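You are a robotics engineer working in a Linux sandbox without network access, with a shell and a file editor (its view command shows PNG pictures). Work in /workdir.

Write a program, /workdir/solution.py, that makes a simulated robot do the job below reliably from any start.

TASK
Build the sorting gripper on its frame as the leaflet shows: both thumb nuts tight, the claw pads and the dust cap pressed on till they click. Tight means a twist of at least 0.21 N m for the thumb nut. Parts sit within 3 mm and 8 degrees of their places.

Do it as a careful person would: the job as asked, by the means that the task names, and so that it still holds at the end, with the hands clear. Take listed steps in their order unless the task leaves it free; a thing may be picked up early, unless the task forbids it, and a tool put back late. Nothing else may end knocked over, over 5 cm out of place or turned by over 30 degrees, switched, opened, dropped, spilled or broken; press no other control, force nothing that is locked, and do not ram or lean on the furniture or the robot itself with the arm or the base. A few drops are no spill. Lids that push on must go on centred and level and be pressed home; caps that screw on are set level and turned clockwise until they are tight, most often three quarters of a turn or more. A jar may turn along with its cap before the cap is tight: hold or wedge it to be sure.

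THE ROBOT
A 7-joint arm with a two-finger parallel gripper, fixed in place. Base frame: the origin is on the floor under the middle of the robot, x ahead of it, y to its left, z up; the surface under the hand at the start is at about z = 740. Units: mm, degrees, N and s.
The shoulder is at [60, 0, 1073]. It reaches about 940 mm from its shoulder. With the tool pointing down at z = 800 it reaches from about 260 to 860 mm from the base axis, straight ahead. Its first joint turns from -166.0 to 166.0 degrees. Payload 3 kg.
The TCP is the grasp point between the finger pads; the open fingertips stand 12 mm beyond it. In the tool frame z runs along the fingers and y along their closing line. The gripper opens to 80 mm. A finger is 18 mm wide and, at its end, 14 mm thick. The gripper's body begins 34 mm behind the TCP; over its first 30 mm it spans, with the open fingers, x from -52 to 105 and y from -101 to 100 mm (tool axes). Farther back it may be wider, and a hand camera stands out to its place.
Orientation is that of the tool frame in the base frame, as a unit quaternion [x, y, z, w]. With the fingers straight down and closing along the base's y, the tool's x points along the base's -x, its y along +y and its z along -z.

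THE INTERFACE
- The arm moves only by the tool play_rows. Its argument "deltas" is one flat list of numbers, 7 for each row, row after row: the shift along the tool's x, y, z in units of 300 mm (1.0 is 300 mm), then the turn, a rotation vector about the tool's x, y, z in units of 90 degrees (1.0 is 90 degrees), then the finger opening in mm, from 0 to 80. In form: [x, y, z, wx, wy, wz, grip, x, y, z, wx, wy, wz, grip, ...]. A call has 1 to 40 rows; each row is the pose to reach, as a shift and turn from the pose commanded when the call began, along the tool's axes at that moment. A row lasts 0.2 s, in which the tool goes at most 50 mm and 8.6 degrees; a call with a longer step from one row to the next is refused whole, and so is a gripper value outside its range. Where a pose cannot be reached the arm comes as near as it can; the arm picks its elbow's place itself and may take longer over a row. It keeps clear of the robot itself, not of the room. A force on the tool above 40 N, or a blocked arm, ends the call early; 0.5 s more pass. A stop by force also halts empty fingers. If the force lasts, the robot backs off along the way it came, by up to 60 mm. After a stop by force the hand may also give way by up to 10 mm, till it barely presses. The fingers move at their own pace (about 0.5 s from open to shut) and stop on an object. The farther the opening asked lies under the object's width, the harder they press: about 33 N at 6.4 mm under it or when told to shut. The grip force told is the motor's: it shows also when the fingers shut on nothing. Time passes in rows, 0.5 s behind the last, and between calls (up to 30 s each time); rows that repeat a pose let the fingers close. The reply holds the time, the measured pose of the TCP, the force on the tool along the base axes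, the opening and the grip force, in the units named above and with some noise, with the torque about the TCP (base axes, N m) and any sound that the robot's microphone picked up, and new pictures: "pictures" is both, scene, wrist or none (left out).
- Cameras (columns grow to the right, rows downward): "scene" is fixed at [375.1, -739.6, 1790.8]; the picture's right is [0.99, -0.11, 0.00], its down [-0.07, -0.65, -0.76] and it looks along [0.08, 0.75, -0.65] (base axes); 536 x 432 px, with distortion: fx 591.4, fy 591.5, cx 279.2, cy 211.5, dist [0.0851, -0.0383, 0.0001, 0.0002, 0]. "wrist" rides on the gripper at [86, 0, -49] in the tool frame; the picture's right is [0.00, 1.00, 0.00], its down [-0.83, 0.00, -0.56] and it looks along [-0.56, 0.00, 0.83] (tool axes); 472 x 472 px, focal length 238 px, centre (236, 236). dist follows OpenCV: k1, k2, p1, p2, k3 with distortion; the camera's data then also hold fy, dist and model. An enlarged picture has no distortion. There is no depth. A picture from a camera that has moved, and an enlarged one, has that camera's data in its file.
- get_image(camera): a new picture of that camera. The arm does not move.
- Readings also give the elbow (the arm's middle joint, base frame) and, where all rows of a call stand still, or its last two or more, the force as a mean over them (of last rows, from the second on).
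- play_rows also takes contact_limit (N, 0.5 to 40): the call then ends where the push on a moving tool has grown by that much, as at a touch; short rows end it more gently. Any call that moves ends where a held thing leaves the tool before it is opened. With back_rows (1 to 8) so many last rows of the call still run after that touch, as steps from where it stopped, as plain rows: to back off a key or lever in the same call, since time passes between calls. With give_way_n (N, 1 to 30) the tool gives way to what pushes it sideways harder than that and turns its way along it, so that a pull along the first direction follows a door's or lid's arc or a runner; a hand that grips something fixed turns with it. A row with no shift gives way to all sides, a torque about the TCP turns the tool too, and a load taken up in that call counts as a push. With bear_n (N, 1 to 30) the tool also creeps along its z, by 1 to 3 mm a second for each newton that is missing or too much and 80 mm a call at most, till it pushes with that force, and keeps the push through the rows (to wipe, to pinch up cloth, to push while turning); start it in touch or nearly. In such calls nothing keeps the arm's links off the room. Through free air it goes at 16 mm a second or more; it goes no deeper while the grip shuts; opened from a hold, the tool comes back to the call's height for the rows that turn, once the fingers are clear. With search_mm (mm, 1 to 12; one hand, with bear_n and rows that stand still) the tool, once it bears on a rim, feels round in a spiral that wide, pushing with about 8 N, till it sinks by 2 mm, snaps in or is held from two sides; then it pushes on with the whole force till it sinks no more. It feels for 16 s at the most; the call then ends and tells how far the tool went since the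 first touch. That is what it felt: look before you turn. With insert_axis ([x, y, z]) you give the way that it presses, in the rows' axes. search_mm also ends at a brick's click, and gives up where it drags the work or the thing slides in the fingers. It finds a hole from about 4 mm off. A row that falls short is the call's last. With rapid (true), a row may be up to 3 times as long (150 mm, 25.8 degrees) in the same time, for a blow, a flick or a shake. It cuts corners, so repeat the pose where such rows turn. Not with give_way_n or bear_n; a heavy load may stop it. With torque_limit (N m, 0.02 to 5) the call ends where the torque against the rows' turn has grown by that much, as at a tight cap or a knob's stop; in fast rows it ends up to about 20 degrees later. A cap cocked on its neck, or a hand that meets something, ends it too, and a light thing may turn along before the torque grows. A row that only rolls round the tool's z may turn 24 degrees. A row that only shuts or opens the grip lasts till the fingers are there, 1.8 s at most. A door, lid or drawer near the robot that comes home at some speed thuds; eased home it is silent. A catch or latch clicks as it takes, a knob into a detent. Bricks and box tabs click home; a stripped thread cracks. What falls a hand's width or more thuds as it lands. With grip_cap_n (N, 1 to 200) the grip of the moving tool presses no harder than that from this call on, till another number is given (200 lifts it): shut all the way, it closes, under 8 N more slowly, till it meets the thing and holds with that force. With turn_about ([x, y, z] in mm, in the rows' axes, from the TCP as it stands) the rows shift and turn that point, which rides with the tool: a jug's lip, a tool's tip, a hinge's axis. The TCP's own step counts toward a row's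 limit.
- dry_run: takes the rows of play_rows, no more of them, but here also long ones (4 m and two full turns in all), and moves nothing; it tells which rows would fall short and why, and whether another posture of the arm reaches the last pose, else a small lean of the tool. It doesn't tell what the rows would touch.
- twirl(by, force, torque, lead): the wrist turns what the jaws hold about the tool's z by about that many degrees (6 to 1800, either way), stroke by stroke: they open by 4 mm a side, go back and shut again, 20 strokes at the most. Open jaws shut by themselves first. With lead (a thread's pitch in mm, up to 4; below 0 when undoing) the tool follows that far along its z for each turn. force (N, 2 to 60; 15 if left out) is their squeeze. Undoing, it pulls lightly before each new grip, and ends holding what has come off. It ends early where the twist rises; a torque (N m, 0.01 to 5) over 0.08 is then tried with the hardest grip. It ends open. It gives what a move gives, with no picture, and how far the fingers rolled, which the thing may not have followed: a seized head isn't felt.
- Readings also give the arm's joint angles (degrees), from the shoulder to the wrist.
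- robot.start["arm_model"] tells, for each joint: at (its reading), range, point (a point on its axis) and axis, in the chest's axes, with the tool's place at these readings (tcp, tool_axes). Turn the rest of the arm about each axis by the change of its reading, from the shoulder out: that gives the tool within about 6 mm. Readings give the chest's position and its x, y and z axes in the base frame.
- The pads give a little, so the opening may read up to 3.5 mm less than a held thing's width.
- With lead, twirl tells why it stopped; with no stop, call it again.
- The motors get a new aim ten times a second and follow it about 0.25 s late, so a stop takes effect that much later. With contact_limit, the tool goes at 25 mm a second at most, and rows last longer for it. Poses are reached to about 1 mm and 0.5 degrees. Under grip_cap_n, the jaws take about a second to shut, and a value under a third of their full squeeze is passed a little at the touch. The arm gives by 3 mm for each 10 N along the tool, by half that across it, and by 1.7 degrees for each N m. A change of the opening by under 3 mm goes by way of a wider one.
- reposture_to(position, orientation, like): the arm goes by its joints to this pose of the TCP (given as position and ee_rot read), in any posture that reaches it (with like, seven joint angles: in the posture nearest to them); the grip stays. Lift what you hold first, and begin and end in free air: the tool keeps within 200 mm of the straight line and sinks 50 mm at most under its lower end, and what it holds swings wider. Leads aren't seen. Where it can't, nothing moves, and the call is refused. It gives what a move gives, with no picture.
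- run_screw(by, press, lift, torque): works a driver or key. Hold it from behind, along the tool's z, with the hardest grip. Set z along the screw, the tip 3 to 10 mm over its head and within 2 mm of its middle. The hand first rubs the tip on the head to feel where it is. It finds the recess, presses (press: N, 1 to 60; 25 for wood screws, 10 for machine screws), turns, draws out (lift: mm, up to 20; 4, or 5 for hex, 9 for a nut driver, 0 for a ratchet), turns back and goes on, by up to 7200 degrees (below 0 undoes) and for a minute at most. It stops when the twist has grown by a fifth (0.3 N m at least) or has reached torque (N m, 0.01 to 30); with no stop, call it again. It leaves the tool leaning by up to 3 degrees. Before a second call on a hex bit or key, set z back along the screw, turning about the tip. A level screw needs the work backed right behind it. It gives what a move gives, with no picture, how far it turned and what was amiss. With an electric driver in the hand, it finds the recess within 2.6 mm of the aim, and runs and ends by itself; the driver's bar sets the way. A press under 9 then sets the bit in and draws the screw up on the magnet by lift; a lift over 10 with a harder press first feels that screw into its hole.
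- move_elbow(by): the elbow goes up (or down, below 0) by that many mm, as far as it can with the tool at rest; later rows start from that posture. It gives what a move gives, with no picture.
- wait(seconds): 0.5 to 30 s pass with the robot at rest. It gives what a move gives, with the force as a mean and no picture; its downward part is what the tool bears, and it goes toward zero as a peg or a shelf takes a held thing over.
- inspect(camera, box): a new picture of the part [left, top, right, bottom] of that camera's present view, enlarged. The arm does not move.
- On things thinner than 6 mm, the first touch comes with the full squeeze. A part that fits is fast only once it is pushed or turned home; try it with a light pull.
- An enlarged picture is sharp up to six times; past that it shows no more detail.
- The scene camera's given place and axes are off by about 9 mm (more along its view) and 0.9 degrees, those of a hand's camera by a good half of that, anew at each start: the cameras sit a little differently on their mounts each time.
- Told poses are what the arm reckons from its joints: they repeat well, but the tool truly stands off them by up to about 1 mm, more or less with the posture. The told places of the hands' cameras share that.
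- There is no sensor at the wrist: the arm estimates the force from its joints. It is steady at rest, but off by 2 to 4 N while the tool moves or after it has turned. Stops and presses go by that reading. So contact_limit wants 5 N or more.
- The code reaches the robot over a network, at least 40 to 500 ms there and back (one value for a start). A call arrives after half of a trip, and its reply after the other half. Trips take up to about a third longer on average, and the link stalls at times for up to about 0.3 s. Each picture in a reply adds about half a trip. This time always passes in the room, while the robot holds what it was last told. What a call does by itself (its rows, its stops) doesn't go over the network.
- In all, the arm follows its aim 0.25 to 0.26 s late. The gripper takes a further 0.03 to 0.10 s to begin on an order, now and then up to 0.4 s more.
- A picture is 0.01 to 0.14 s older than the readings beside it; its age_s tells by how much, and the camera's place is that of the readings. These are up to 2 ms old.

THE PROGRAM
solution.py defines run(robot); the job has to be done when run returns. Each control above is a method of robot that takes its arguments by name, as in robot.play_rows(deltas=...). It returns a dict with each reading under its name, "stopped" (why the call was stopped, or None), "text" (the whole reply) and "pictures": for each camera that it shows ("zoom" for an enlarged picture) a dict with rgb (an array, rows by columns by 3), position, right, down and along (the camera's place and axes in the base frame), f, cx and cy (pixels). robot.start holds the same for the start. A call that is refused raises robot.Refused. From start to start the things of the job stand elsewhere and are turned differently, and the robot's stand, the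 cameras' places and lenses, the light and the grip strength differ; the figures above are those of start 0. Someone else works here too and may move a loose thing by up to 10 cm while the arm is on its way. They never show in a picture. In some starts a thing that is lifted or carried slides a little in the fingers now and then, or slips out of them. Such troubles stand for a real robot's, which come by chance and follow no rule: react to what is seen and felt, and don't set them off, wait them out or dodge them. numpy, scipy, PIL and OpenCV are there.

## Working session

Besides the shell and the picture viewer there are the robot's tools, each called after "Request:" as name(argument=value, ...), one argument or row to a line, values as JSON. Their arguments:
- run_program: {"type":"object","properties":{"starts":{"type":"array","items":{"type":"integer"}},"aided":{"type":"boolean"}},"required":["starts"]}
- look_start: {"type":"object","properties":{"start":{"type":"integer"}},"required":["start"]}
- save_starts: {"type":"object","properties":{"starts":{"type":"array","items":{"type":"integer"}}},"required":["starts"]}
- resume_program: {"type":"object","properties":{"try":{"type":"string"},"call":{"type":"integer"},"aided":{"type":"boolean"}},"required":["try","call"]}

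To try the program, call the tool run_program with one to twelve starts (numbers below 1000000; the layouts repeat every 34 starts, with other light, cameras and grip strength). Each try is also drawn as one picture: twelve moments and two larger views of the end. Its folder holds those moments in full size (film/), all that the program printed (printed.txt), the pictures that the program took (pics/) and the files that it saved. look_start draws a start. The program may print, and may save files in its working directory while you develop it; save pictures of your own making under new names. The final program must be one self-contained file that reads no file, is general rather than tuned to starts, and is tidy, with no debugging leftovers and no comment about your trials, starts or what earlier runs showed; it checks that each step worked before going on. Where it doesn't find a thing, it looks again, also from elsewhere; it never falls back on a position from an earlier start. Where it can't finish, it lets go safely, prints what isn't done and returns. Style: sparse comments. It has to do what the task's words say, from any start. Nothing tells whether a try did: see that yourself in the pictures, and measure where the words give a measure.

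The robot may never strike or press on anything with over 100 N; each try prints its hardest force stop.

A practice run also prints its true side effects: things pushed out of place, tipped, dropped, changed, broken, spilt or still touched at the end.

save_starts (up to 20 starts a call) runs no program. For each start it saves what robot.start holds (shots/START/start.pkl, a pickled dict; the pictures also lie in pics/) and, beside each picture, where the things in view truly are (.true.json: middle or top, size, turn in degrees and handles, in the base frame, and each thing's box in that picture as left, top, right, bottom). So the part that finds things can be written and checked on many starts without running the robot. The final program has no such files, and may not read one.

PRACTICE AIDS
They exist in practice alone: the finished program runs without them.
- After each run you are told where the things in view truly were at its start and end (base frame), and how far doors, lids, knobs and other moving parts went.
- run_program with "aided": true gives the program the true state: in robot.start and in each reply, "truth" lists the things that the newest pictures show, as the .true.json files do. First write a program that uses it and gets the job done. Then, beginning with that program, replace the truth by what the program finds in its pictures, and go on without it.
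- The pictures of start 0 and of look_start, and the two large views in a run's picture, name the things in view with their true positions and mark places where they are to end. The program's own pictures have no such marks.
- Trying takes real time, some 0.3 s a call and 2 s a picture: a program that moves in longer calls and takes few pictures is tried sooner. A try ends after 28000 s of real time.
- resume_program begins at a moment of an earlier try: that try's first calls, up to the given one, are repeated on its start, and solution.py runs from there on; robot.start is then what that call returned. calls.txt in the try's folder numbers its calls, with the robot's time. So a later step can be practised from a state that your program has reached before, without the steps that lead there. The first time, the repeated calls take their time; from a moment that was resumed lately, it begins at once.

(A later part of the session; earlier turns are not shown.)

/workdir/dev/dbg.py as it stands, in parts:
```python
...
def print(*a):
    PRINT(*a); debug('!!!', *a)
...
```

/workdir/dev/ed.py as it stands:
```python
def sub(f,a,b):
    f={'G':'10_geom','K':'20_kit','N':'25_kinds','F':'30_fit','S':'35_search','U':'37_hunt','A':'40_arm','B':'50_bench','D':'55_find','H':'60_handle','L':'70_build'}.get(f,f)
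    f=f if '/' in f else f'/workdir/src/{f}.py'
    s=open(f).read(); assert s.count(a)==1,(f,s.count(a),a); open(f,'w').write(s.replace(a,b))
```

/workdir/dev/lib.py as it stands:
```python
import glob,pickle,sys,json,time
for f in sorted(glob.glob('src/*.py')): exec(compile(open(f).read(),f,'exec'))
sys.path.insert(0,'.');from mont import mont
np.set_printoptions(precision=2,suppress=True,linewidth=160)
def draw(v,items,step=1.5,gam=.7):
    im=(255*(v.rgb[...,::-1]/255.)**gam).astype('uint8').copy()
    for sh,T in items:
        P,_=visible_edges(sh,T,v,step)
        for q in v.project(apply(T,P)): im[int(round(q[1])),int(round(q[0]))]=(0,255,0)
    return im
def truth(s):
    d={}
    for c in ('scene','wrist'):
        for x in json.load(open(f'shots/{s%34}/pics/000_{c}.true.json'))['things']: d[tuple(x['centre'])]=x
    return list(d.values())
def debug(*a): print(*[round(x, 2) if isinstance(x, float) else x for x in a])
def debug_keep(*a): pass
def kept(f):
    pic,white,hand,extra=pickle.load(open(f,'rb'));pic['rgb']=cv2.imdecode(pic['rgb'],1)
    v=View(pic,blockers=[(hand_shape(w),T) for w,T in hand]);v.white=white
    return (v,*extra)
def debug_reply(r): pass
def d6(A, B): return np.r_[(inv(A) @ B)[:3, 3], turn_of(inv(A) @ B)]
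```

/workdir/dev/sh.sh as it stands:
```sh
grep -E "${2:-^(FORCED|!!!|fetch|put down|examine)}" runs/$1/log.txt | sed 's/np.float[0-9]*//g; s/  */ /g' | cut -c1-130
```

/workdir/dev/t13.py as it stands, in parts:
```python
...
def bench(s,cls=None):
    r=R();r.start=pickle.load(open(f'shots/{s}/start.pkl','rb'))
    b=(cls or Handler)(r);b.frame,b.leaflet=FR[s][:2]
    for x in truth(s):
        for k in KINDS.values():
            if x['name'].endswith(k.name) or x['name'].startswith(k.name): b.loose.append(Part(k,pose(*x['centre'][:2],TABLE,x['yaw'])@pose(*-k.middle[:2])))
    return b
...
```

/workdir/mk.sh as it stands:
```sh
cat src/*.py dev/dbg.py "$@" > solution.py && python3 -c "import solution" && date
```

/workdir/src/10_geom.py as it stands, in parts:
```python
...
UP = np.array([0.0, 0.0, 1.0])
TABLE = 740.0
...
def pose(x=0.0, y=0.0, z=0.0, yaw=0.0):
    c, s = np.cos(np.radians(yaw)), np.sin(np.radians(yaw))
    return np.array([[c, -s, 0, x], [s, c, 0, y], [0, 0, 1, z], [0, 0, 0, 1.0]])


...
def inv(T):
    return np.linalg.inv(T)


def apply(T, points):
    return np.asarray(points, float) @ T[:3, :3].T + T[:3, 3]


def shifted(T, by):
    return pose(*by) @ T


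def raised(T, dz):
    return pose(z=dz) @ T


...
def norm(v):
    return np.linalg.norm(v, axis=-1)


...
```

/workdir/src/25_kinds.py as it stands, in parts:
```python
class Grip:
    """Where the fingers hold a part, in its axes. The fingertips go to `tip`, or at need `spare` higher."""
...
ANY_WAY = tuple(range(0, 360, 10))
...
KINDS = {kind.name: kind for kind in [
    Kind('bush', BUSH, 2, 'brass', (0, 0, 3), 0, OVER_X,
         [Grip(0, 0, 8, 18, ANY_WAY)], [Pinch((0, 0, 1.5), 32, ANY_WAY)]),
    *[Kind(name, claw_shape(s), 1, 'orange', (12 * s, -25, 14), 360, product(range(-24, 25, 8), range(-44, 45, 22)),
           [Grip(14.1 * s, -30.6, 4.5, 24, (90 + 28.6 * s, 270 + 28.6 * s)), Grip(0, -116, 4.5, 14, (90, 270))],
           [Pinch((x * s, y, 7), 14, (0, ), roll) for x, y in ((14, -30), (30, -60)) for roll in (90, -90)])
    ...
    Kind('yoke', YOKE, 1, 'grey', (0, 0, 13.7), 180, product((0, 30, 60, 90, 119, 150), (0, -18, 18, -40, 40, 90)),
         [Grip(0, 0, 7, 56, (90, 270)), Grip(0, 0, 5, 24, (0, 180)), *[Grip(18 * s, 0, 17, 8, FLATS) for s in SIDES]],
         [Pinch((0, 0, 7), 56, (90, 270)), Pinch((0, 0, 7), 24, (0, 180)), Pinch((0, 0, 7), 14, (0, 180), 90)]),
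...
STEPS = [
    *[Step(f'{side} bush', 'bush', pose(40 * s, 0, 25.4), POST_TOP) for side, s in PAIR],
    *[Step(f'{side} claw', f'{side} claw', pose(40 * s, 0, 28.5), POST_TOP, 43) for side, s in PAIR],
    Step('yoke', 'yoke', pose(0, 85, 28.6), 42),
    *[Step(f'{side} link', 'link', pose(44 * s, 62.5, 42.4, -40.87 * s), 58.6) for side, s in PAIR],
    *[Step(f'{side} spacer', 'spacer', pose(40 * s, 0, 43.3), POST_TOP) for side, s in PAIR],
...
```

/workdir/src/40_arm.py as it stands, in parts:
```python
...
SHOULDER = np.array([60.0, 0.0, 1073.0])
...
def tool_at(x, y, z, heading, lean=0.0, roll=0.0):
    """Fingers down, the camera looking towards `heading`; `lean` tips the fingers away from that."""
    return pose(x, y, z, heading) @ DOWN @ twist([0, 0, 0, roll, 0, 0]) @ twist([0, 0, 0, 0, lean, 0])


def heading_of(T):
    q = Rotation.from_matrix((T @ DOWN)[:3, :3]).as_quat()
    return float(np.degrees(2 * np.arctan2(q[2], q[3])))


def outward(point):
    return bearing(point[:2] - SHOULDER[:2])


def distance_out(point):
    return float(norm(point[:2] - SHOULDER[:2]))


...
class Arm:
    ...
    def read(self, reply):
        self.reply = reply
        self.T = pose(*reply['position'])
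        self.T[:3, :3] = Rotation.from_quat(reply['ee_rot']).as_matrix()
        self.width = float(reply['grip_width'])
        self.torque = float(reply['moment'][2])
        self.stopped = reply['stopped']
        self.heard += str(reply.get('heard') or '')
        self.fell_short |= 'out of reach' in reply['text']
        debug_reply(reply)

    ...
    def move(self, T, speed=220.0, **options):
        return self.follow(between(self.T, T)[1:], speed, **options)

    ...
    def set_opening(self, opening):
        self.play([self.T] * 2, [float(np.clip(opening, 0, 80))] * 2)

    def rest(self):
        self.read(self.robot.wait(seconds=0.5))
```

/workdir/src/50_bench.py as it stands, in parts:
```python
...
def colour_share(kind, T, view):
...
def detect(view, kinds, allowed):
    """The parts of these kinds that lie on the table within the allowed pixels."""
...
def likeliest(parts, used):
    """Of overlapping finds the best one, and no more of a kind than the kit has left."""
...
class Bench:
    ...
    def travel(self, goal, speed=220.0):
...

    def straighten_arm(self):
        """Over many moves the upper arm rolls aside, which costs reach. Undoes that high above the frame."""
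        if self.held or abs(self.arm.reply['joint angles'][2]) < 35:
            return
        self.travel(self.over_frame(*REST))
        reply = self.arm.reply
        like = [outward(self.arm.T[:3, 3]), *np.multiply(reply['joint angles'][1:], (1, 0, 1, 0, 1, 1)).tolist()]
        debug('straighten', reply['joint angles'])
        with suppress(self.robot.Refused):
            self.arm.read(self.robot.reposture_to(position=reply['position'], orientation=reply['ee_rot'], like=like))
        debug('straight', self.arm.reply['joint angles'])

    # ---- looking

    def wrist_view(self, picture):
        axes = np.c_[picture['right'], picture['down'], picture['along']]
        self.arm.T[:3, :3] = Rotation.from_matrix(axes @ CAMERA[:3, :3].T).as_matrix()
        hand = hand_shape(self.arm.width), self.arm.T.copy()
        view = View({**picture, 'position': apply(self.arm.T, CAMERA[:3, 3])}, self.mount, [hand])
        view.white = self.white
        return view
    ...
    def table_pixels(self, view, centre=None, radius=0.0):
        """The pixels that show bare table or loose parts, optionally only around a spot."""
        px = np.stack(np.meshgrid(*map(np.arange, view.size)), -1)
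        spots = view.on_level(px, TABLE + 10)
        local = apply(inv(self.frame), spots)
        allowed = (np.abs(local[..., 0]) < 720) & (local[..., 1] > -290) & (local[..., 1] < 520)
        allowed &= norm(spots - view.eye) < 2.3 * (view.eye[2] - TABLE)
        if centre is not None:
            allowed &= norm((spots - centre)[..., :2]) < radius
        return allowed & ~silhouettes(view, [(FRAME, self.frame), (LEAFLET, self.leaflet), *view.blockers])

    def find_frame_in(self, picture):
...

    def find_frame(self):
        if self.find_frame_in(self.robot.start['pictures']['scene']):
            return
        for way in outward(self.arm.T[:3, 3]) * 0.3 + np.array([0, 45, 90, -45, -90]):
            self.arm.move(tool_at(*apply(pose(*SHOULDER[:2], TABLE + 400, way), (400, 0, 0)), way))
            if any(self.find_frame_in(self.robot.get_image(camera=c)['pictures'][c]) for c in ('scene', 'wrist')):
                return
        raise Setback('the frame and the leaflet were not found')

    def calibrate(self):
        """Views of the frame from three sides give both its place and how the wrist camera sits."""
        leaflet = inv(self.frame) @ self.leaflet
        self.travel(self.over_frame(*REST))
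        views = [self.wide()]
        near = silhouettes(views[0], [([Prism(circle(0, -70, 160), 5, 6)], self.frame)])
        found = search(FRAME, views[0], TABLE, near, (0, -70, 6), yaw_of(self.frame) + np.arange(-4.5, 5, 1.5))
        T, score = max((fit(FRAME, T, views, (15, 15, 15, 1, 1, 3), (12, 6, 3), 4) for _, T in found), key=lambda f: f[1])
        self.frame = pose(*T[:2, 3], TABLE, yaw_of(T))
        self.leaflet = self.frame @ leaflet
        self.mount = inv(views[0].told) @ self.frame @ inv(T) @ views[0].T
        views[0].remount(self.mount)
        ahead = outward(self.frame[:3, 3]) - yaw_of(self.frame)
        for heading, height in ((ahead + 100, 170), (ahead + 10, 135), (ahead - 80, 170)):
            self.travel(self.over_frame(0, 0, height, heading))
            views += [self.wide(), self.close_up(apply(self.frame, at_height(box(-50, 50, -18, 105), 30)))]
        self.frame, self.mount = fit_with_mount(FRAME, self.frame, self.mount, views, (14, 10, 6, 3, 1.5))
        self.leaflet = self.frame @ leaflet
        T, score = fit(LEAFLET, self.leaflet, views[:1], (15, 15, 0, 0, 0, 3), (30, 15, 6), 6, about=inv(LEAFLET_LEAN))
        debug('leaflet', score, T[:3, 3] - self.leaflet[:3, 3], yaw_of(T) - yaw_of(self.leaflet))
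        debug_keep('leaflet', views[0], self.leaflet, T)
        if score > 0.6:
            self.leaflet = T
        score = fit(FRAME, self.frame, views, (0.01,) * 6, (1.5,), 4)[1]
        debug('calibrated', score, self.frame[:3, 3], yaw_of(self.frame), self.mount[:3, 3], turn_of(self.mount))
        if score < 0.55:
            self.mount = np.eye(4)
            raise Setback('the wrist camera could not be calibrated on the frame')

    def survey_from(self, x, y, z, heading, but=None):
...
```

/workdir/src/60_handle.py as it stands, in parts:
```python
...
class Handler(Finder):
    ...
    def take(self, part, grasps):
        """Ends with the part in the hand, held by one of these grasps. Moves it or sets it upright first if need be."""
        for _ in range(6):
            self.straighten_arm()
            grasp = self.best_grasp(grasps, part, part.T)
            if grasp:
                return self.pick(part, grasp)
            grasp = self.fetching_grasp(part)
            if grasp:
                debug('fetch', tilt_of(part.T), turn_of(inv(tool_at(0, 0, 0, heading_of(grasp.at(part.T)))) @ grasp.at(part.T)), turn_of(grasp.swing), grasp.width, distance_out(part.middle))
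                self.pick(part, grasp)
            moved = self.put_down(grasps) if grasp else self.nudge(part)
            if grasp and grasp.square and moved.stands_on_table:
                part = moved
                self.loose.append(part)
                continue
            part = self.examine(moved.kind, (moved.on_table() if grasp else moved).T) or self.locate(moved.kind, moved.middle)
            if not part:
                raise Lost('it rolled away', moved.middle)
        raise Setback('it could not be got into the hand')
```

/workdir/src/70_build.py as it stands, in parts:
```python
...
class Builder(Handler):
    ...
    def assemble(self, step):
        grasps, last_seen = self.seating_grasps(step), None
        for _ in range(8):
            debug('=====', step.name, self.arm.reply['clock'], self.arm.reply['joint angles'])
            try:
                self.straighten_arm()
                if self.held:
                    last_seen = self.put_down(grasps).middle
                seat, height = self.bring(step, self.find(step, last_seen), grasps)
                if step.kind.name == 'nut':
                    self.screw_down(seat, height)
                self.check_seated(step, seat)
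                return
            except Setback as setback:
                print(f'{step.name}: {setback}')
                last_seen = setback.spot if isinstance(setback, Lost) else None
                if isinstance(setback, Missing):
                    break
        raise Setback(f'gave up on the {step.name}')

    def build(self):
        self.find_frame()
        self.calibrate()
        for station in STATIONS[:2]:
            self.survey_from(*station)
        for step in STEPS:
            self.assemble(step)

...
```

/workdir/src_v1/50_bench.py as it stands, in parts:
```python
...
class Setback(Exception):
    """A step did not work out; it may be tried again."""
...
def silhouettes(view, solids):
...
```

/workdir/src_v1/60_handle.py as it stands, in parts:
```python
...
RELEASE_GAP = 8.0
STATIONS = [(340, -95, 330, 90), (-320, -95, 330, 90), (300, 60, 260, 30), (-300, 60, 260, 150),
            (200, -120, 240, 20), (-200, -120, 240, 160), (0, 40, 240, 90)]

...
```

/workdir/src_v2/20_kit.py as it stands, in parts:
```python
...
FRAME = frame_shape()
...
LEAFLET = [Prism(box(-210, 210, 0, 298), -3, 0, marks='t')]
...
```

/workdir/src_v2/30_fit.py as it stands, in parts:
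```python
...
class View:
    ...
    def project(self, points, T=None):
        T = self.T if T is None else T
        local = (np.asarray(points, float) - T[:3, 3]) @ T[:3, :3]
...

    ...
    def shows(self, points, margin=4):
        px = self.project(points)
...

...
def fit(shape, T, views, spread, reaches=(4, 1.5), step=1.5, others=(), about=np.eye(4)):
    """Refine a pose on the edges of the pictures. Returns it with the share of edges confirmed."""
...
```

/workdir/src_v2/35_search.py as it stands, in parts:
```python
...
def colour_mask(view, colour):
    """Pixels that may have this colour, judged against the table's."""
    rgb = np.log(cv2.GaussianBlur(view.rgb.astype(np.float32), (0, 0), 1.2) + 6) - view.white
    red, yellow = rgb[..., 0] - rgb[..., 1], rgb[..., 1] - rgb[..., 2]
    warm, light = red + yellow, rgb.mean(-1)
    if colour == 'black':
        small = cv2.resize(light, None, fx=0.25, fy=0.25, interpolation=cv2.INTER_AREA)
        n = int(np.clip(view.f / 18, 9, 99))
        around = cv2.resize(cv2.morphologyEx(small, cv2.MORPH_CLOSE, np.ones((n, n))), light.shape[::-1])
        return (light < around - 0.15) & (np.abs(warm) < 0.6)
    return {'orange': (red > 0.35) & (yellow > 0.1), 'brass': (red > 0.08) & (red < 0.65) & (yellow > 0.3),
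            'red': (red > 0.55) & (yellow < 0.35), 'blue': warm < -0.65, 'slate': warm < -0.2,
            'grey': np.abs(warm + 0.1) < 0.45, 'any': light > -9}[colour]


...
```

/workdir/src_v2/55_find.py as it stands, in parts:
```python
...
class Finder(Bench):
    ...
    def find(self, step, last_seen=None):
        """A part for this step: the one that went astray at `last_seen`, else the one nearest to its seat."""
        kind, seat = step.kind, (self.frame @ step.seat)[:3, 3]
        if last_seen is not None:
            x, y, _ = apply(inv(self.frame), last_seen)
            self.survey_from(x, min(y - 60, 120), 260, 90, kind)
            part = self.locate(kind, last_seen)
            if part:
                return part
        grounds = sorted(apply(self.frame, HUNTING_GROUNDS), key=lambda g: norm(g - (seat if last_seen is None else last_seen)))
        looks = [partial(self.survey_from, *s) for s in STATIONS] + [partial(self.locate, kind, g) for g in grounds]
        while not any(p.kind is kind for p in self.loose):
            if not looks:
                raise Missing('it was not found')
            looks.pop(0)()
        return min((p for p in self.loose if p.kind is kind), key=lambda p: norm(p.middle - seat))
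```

View /workdir/pics/a.png

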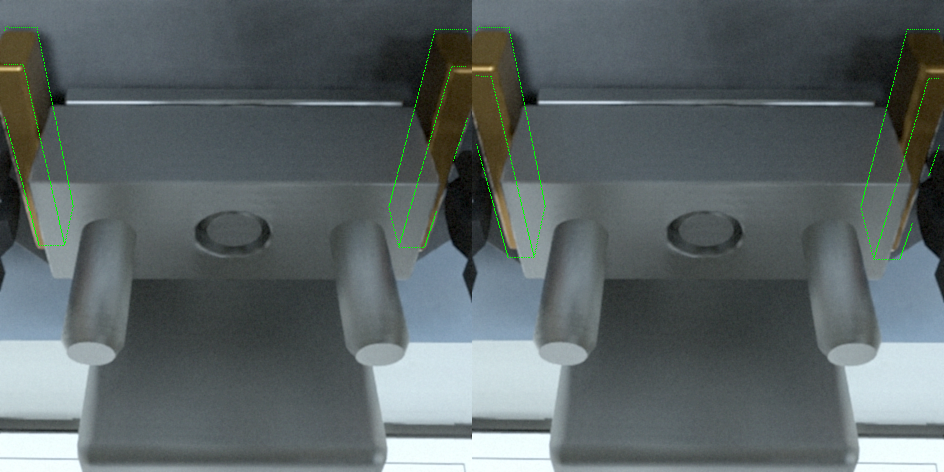

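```bash
cd /workdir && grep -n "arm.move(raised\|arm.move(shifted\|let_go" src/*.py | cut -c1-150; f(){ grep -B$3 "$2" runs/$1/log.txt | sed 's/np.float[0-9]*//g; s/  */ /g' | cut -c1-200 | head -${4:-30}; echo; }; f 024_start94 "did not get round" 22;  f 024_start84 "missed" 7; f 024_start100 "not where" 5;  grep -h "^straight" runs/024*/log.txt | head -12; grep -c "^straighten" runs/024*/log.txt | tr '\n' ' '
```

```text
src/60_handle.py:213:        if (not arm.move(shifted(goal, 32 * back)) or arm.lower(shifted(goal, 5 * back), 10) > 2
src/60_handle.py:218:            arm.move(shifted(arm.T, 50 * back))
src/60_handle.py:224:            arm.move(shifted(arm.T, 50 * back))
src/60_handle.py:234:            free = self.arm.move(raised(self.arm.T, 35), 100)
src/60_handle.py:236:            free = self.arm.move(raised(self.arm.T, 35), 25, contact_limit=25)
src/60_handle.py:239:            self.let_go()
src/60_handle.py:240:            self.arm.move(raised(self.arm.T, 50), 100)
src/60_handle.py:246:            self.arm.move(raised(self.arm.T, 45), 100)
src/60_handle.py:282:    def let_go(self, gap=RELEASE_GAP):
src/60_handle.py:298:        self.let_go(RELEASE_GAP if part.stands_on_table else 30)
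src/60_handle.py:299:        arm.move(raised(arm.T, 45), 100)
src/70_build.py:58:            arm.move(raised(arm.T, goal[2, 3] + step.drop + 12 - arm.height), 50)
src/70_build.py:93:        self.arm.move(raised(self.arm.T, 5.5), 15)
src/70_build.py:147:        self.arm.move(raised(self.arm.T, 55), 100)
src/70_build.py:186:        self.let_go()
hand 0.85 [-0.21 -0.15 0.34 -0.03 0. -0.04] 17.4
frame 0.81 [-0.12 -0.14 0.41]
in [-0.25 -0.16 0.05 -0.13 0.05 0.19]
placed 0.85 [ 0.08 0.12 0.36 0.15 -0.23 0.15]
===== right link 279.0 [56.1, 25.7, -30.0, 123.9, 21.9, 35.4, 60.0]
survey [] 9
straighten [51.9, -16.7, -24.0, 146.7, -8.7, 48.9, 34.8]
straight [30.1, -15.3, -2.2, 146.8, -0.5, 48.5, 28.6]
!!! right link: the hand cannot get at it
===== right link 317.1 [30.1, -15.3, -2.2, 146.8, -0.5, 48.5, 28.6]
survey [] 8
locate [((2.05), 0.71, 89)]
examine [((1.23), 0.35, 112)] [-42.27 64.63 38.68]
survey [] 8
survey [] 8
survey [] 8
survey [] 8
survey [] 9
table 0.9 1.0 [-0.48 0.63 0. 0. 0. -0.02]
 ~ 551.4 ['out of reach, approached as far as the arm can: row 2 (row 2: joint 4 at its end (1 is at the shoulder); short by 16.0 mm and 0.0 degrees)'] [-0.5, 1.2, -1.0]
 ~ 552.3 ['out of reach, approached as far as the arm can: row 1 (row 1: joint 4 at its end (1 is at the shoulder); short by 3.0 mm and 0.0 degrees)'] [1.4, 0.4, -1.9]
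short [ -0.29 -0.04 -54.4 0.05 0.11 0.01] [73.1, -1.5, -92.5, 173.7, -14.4, 6.5, 41.6] [232.58 -31.79 221.5 ] [1.4, 0.4, -1.9]
!!! right link: the fingers did not get round it

survey [('cover', 0.5), ('nut', 0.57)] 8
locate [((7.44), 0.86, 3)]
examine [((8.01), 0.89, 1)] [151.04 57.41 4.38]
straighten [111.4, -1.7, -50.2, 131.2, -1.4, 49.5, 17.0]
straight [93.0, -1.3, -31.9, 131.1, -0.6, 49.6, 16.3]
table 0.89 0.94 [-0.29 0.04 0. 0. 0. -0.07]
grip 0.0 21.0 [-0.02 0.2 0. -0.33 0.14 -0.42]
!!! right link: the fingers missed it

frame 0.84 [0.69 0.45 0.2 ]
in [ 0.36 -0.3 0.06 -0. -0.15 0.26]
placed 0.9 [ 0.29 -0.02 0.28 0.06 0.8 -0.13]
===== yoke 211.6 [22.4, -2.1, 2.5, 165.6, 0.2, 16.4, -3.8]
table 0.07 1.0 [ 0.79 1.23 0. 0. 0. -0.76]
!!! yoke: it is not where it was

straighten [50.8, -33.1, -15.3, 161.1, -10.8, 51.5, 44.5]
straight [43.7, -32.3, -7.8, 161.2, -5.5, 51.0, 40.4]
straighten [44.1, -32.1, -8.4, 160.8, -5.7, 51.4, 40.4]
straight [36.9, -31.8, -0.9, 160.9, -0.6, 51.2, 36.4]
straighten [52.9, -34.0, -17.6, 161.1, -12.4, 52.2, 45.6]
straight [43.7, -32.8, -8.0, 161.4, -5.6, 51.3, 40.3]
straighten [84.3, -46.5, -49.0, 158.6, -38.4, 62.3, 66.5]
straight [43.2, -32.4, -7.5, 161.1, -5.3, 51.3, 40.6]
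straighten [69.0, -37.7, -34.3, 160.0, -25.0, 55.3, 55.7]
straight [42.8, -32.2, -7.1, 161.1, -5.0, 51.1, 40.0]
straighten [59.5, -34.8, -24.6, 160.6, -17.3, 53.0, 49.4]
straight [44.2, -32.4, -8.5, 161.0, -5.8, 51.3, 40.5]
runs/024_start100/log.txt:8 runs/024_start74/log.txt:0 runs/024_start80/log.txt:0 runs/024_start81/log.txt:0 runs/024_start82/log.txt:1 runs/024_start83/log.txt:1 runs/024_start84/log.txt:3 runs/024_start85/log.txt:1 runs/024_start86/log.txt:1 runs/024_start88/log.txt:2 runs/024_start94/log.txt:3 runs/024_start97/log.txt:1 
```

```bash
cd /workdir && cat > dev/t22.py <<'EOF'
__name__='x';exec(open('dev/t13.py').read())
run=sys.argv[1];ims=[]
b=bench(int(run.split('start')[1])%34);b.loose=[]
fs=sorted(glob.glob(f'runs/{run}/k*_survey.pkl'))
for i in map(int,sys.argv[2:]):
    v,b.frame,b.leaflet=kept(fs[i]);al=b.table_pixels(v)
    f=detect(v,KINDS.values(),al);k=likeliest(f,[])
    print([(p.kind.name,round(p.score,2),np.round(apply(inv(b.frame),p.middle)[:2]).tolist()) for p in k if p.score<.62 or p.kind.name=='link'],len(k))
    im=draw(v,[p.solid for p in k],.7);im[~al]=im[~al]*.6
    ims.append(cv2.resize(im,(560,560),interpolation=cv2.INTER_AREA))
cv2.imwrite('pics/a.png',np.hstack(ims))
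EOF
python3 dev/t22.py 024_start94 0 2; grep "^survey" runs/024_start94/log.txt | head -3; for d in runs/024*; do grep "^survey" $d/log.txt | sed -n 2p; done
```

```text
[('link', 0.8, [331.0, 146.0])] 9
[('link', 0.67, [-91.0, 98.0])] 6
survey [] 9
survey [] 14
survey [] 9
survey [] 14
survey [] 15
survey [('nut', 0.56)] 15
survey [] 15
survey [] 15
survey [('spacer', 0.57)] 15
survey [('nut', 0.57)] 15
survey [('yoke', 0.59), ('pad', 0.59)] 15
survey [] 15
survey [('cover', 0.59)] 15
survey [] 14
survey [] 14
```

View /workdir/pics/a.png

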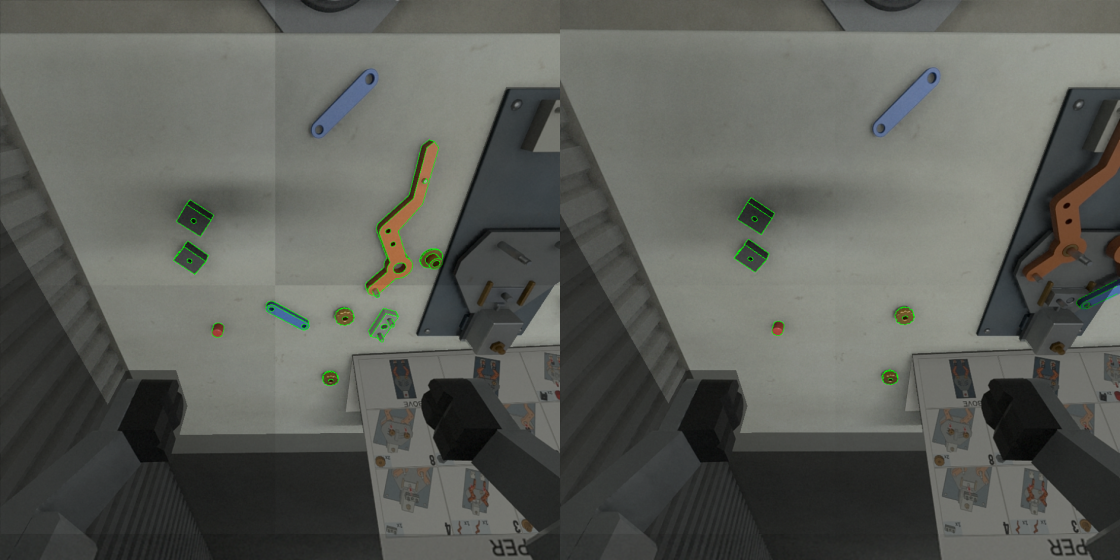

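```bash
cd /workdir && cat > dev/t23.py <<'EOF'
__name__='x';exec(open('dev/t13.py').read())
from collections import defaultdict
S=defaultdict(list)
for d in sorted(sum([glob.glob(f'runs/{a}*') for a in sys.argv[1:]],[])):
    b=bench(int(d.split('start')[1])%34);true=b.loose;b.loose=[];seen=[]
    for f in sorted(glob.glob(d+'/k*_survey.pkl'))[:2]:
        v,b.frame,b.leaflet=kept(f);al=b.table_pixels(v)
        rgb = np.log(cv2.GaussianBlur(v.rgb.astype(np.float32), (0, 0), 1.2) + 6) - v.white
        for p in true:
            face=apply(p.T,p.kind.face)
            if v.shows(face).all():
                px=np.rint(v.project(face)).astype(int)
                if al[px[:,1],px[:,0]].mean()>.8:
                    c=np.median(rgb[px[:,1],px[:,0]],0);S[p.kind.colour].append((c[0]-c[1],c[1]-c[2],c[0]-c[2],c.mean(),colour_share(p.kind,p.T,v)))
        seen=likeliest(seen+detect(v,KINDS.values(),al),[])
    miss=[(p.kind.name,np.round(apply(inv(b.frame),p.middle)[:2]).tolist()) for p in true if not any(q.kind is p.kind and norm(q.middle-p.middle)<9 for q in seen)]
    ghost=[(p.kind.name,round(p.score,2),np.round(apply(inv(b.frame),p.middle)[:2]).tolist()) for p in seen if not any(q.kind is p.kind and norm(q.middle-p.middle)<9 for q in true)]
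    if miss or ghost: print(d,miss,ghost,flush=True)
for k,a in S.items(): print(k,*np.percentile(a,(0,5,50,100),axis=0).T)
EOF
(timeout 560 python3 dev/t23.py 024 > /tmp/a.txt & timeout 560 python3 dev/t23.py 023 020 > /tmp/b.txt; wait); cat /tmp/a.txt /tmp/b.txt
```

```text
runs/024_start100 [('link', [274.0, -174.0])] [('nut', 0.84, [387.0, 14.0])]
runs/020_start32 [('link', [273.0, -175.0])] [('nut', 0.78, [386.0, 12.0])]
runs/023_start27 [('spacer', [-330.0, -155.0])] []
```

```bash
cd /workdir && sed -i 's/^        seen=likeliest(seen+detect(v,KINDS.values(),al),\[\])/        if os.environ.get("DET"): seen=likeliest(seen+detect(v,KINDS.values(),al),[])/; s/^    if miss or ghost/    if seen and (miss or ghost)/; s/^from collections/import os\nfrom collections/' dev/t23.py; (timeout 560 python3 dev/t23.py 024 023 020 015 019 > /tmp/a.txt & time DET=1 timeout 560 python3 dev/t23.py 024_start97 | head -1; wait); cat /tmp/a.txt; python3 dev/t22.py 023_start27 1; cp pics/a.png pics/b.png;  python3 dev/t22.py 024_start97 0 1; python3 -c "
import cv2,numpy as np;cv2.imwrite('pics/a.png',np.hstack([cv2.imread('pics/b.png'),cv2.imread('pics/a.png')]))"
```

```text
runs/024_start97 [('nut', [195.0, -162.0])] []
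blue [-0.47 -0.43 -0.37 -0.19] [-0.58 -0.57 -0.53 -0.41] [-1.04 -0.99 -0.89 -0.61] [-0.74 -0.59 -0.2   0.01] [0.06 0.37 0.94 1.  ]
brass [0.04 0.18 0.28 0.35] [0.27 0.42 0.56 0.69] [0.39 0.63 0.83 1.01] [-0.98 -0.88 -0.58  0.65] [0.33 0.58 0.88 1.  ]
orange [0.48 0.5  0.55 0.59] [0.23 0.29 0.41 0.49] [0.71 0.8  0.95 1.07] [-0.26 -0.12 -0.01  0.11] [0.82 0.94 0.98 0.99]
grey [-0.06 -0.05 -0.03 -0.  ] [-0.08 -0.07 -0.05  0.01] [-0.13 -0.12 -0.09 -0.02] [-0.31 -0.18  0.01  0.72] [1. 1. 1. 1.]
black [-0.08 -0.06 -0.02  0.01] [-0.1  -0.09 -0.07 -0.02] [-0.15 -0.14 -0.09 -0.02] [-1.54 -1.16 -0.77 -0.07] [1. 1. 1. 1.]
red [0.63 0.73 0.91 1.12] [-0.03 -0.02  0.02  0.07] [0.6  0.71 0.95 1.14] [-1.08 -0.46 -0.25 -0.04] [0.86 0.9  1.   1.  ]
[('bush', 0.61, [-329.0, 153.0]), ('bush', 0.58, [159.0, 206.0]), ('spacer', 0.58, [-251.0, -177.0]), ('nut', 0.57, [131.0, 149.0])] 6
[('link', 0.85, [329.0, -13.0]), ('link', 0.65, [264.0, 117.0])] 9
[] 5Exception ignored on flushing sys.stdout:
BrokenPipeError: [Errno 32] Broken pipe

real	1m10.370s
user	1m36.407s
sys	0m2.947s
```

View /workdir/pics/a.png

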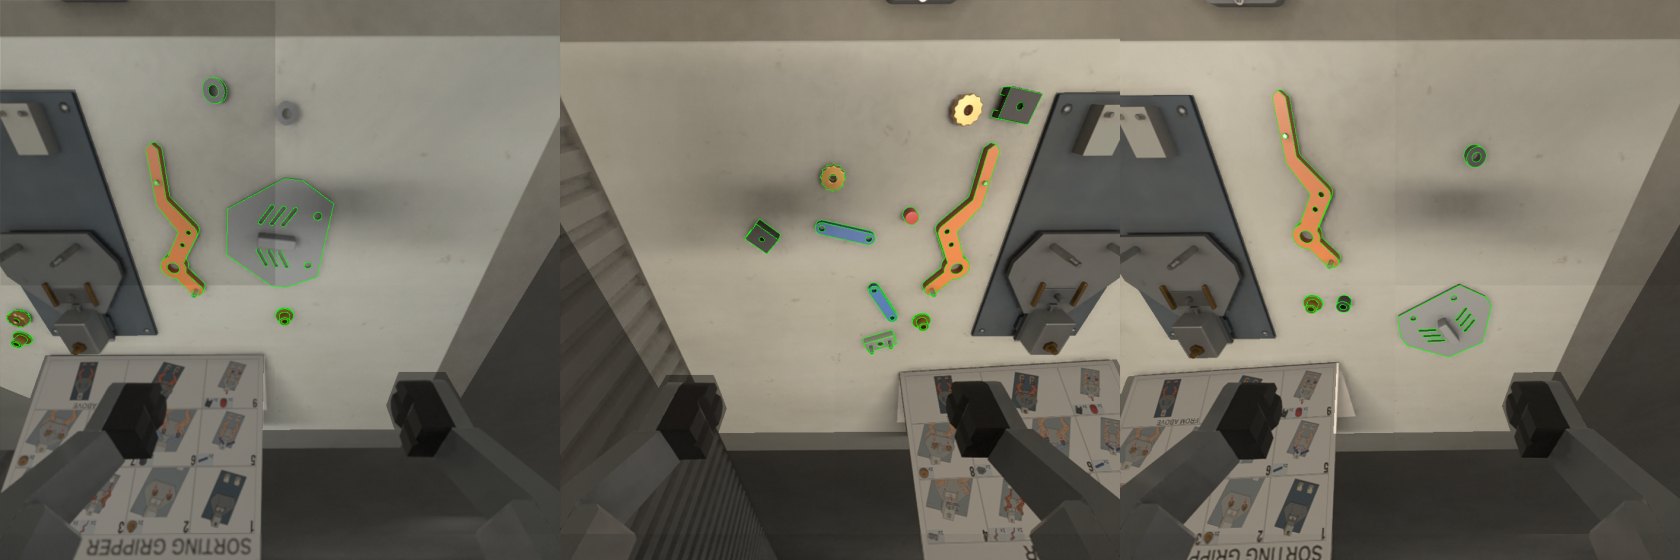

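```bash
cd /workdir && python3 - <<'EOF'
exec(open('dev/ed.py').read())
sub('S',"'brass': (red > 0.08) & (red < 0.65) & (yellow > 0.3)","'brass': (red > 0) & (red < 0.65) & (yellow > 0.24)")
sub('S',"'blue': warm < -0.65","'blue': warm < -0.5")
sub('S',", 'any': light > -9}","}")
sub('B',"return allowed & ~silhouettes(view, [(FRAME, self.frame), (LEAFLET, self.leaflet), *view.blockers])",
"""built = [(FRAME, self.frame), *[p.solid for p in self.fitted.values()]]
        return allowed & ~silhouettes(view, [*built, (LEAFLET, self.leaflet), *view.blockers])""")
sub('D','''STATIONS = [(340, -95, 330, 90), (-320, -95, 330, 90), (300, 60, 260, 30), (-300, 60, 260, 150),
            (200, -120, 240, 20), (-200, -120, 240, 160), (0, 40, 240, 90)]''','''STATIONS = [(340, -95, 330, 90), (-320, -95, 330, 90), (-200, -120, 240, 160), (200, -120, 240, 20),
            (300, 60, 260, 30), (0, 40, 240, 90), (-300, 60, 260, 150)]''')
sub('L','''        for station in STATIONS[:2]:
            self.survey_from(*station)
''','''        for station in STATIONS:
            if len(self.loose) < len(STEPS):
                with suppress(Setback):
                    self.survey_from(*station)
''')
sub('D','''            looks.pop(0)()
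''','''            with suppress(Setback):
                looks.pop(0)()
''')
sub('N',"[Grip(0, 0, 8, 18, ANY_WAY)]","[Grip(0, 0, 10, 18, ANY_WAY, 2)]")
sub('N',"Grip(0, 0, 7, 56, (90, 270))","Grip(0, 0, 8.5, 56, (90, 270), 1)")
sub('A','''    def rest(self):''','''    def draw_back(self, distance, way=UP):
        """Takes the empty hand out from between things. Fingers that catch are opened further."""
        start = self.T
        for _ in range(4):
            if (self.width < self.opening + 2.5 and self.move(shifted(start, 8 * way), 25, contact_limit=15)
                    and self.move(shifted(start, distance * way), 100)):
                return
            self.set_opening(self.width + 5)
        raise Setback('the fingers are caught')

    def rest(self):''')
s=open('src/60_handle.py').read()
s=s.replace("arm.move(shifted(arm.T, 50 * back))","arm.draw_back(50, back)").replace("self.arm.move(raised(self.arm.T, 50), 100)","self.arm.draw_back(50)").replace("self.arm.move(raised(self.arm.T, 45), 100)","self.arm.draw_back(45)").replace("        arm.move(raised(arm.T, 45), 100)","        arm.draw_back(45)")
open('src/60_handle.py','w').write(s)
sub('L',"self.arm.move(raised(self.arm.T, 55), 100)","self.arm.draw_back(55)")
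s=open('src/50_bench.py').read();a=s.index('    def straighten_arm');b=s.index('    # ---- looking')
open('src/50_bench.py','w').write(s[:a]+'''    def straighten_arm(self, spot):
        """The upper arm rolls aside as the hand swings round, which costs reach. Undoes that, high up and facing a spot."""
        arm = self.arm
        if abs(arm.joints[2]) < 35 and distance_out(spot) > 400:
            return
        self.travel(facing(outward(spot), 430, 260))
        debug('straighten', arm.joints)
        if abs(arm.joints[2]) > 15:
            like = [outward(spot), *(arm.joints[1:] * (1, 0, 1, 0, 1, 1)).tolist()]
            with suppress(self.robot.Refused):
                arm.read(self.robot.reposture_to(position=arm.reply['position'], orientation=arm.reply['ee_rot'], like=like))
            debug('straight', arm.joints)

'''+s[b:])
sub('B',"self.arm.move(tool_at(*apply(pose(*SHOULDER[:2], TABLE + 400, way), (400, 0, 0)), way))","self.arm.move(facing(way, 400, 400))")
sub('A','''def heading_of(T):''','''def facing(way, distance, height):
    return tool_at(*apply(pose(*SHOULDER[:2], TABLE, way), (distance, 0, height)), way)


def heading_of(T):''')
sub('A',"        self.width = float(reply['grip_width'])\n","        self.joints = np.array(reply['joint angles'], float)\n        self.width = float(reply['grip_width'])\n")
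sub('L',"                self.straighten_arm()\n","")
sub('H',"self.straighten_arm()","self.straighten_arm(part.middle)")
EOF
sh mk.sh; python3 - <<'EOF'
exec(open('dev/lib.py').read())
for r,h in ((430,260),(470,230),(500,230),(380,300)):
    T=facing(0,r,h);w=T[:3,3]-SHOULDER+[-88,0,207];d=norm(w)
    print(r,h,90-np.degrees(np.arctan2(w[2],w[0])+np.arccos((d*d+326.6**2-392.8**2)/(2*d*326.6)))-14.6)
EOF
```

```text
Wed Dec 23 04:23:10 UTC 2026
430 260 -14.659767720953303
470 230 -4.8725720265384265
500 230 -0.15059940787080528
380 300 -27.578902855185937
```

```bash
cd /workdir && python3 - <<'EOF'
exec(open('dev/ed.py').read())
s=open('src/50_bench.py').read();a=s.index('    def find_frame(self)');b=s.index('    def calibrate')
open('src/50_bench.py','w').write(s[:a]+'''    def overviews(self):
        yield self.robot.start['pictures']['scene']
        for way in outward(self.arm.T[:3, 3]) * 0.3 + np.array([0, 45, 90, -45, -90]):
            self.arm.move(raised(self.arm.T, TABLE + 400 - self.arm.height))
            self.arm.move(facing(way, 400, 400))
            for camera in ('scene', 'wrist'):
                yield self.robot.get_image(camera=camera)['pictures'][camera]

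    def find_frame(self):
        if not any(self.find_frame_in(picture) and self.calibrate() for picture in self.overviews()):
            raise Setback('the frame and the leaflet were not found')

'''+s[b:])
sub('B','''        leaflet = inv(self.frame) @ self.leaflet
        self.travel''','''        leaflet, self.mount = inv(self.frame) @ self.leaflet, np.eye(4)
        self.travel''')
sub('B','''        T, score = max((fit(FRAME, T, views, (15, 15, 15, 1, 1, 3)''','''        if not found:
            return False
        T, score = max((fit(FRAME, T, views, (15, 15, 15, 1, 1, 3)''')
sub('B','''        if score < 0.55:
            self.mount = np.eye(4)
            raise Setback('the wrist camera could not be calibrated on the frame')
''','''        return score > 0.55
''')
sub('B','how the wrist camera sits."""','how the wrist camera sits. True if they agree."""')
sub('L','''            except Setback as setback:
                print(f'{step.name}''','''            except (Setback, ValueError) as setback:
                print(f'{step.name}''')
sub('L','''        except Setback as setback:
            print(f'Stopped: {setback}')''','''        except Exception as trouble:
            print(f'Stopped: {trouble}')''')
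EOF
sh mk.sh; grep -h "^calibrated" runs/02[034]*/log.txt | awk '{printf "%s ", $2}'; grep -h "^leaflet" runs/02[034]*/log.txt | awk '{printf "%s ", $2}'
```

```text
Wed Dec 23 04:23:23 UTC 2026
0.72 0.81 0.78 0.76 0.78 0.78 0.81 0.73 0.77 0.8 0.8 0.8 0.76 0.8 0.75 0.72 0.8 0.76 0.78 0.75 0.79 0.78 0.91 0.9 0.88 0.87 0.77 0.79 0.89 0.8 0.86 0.79 0.79 0.96 0.87 0.81 0.81 0.84 0.93 0.84 0.89 0.85 0.81 0.84 
```

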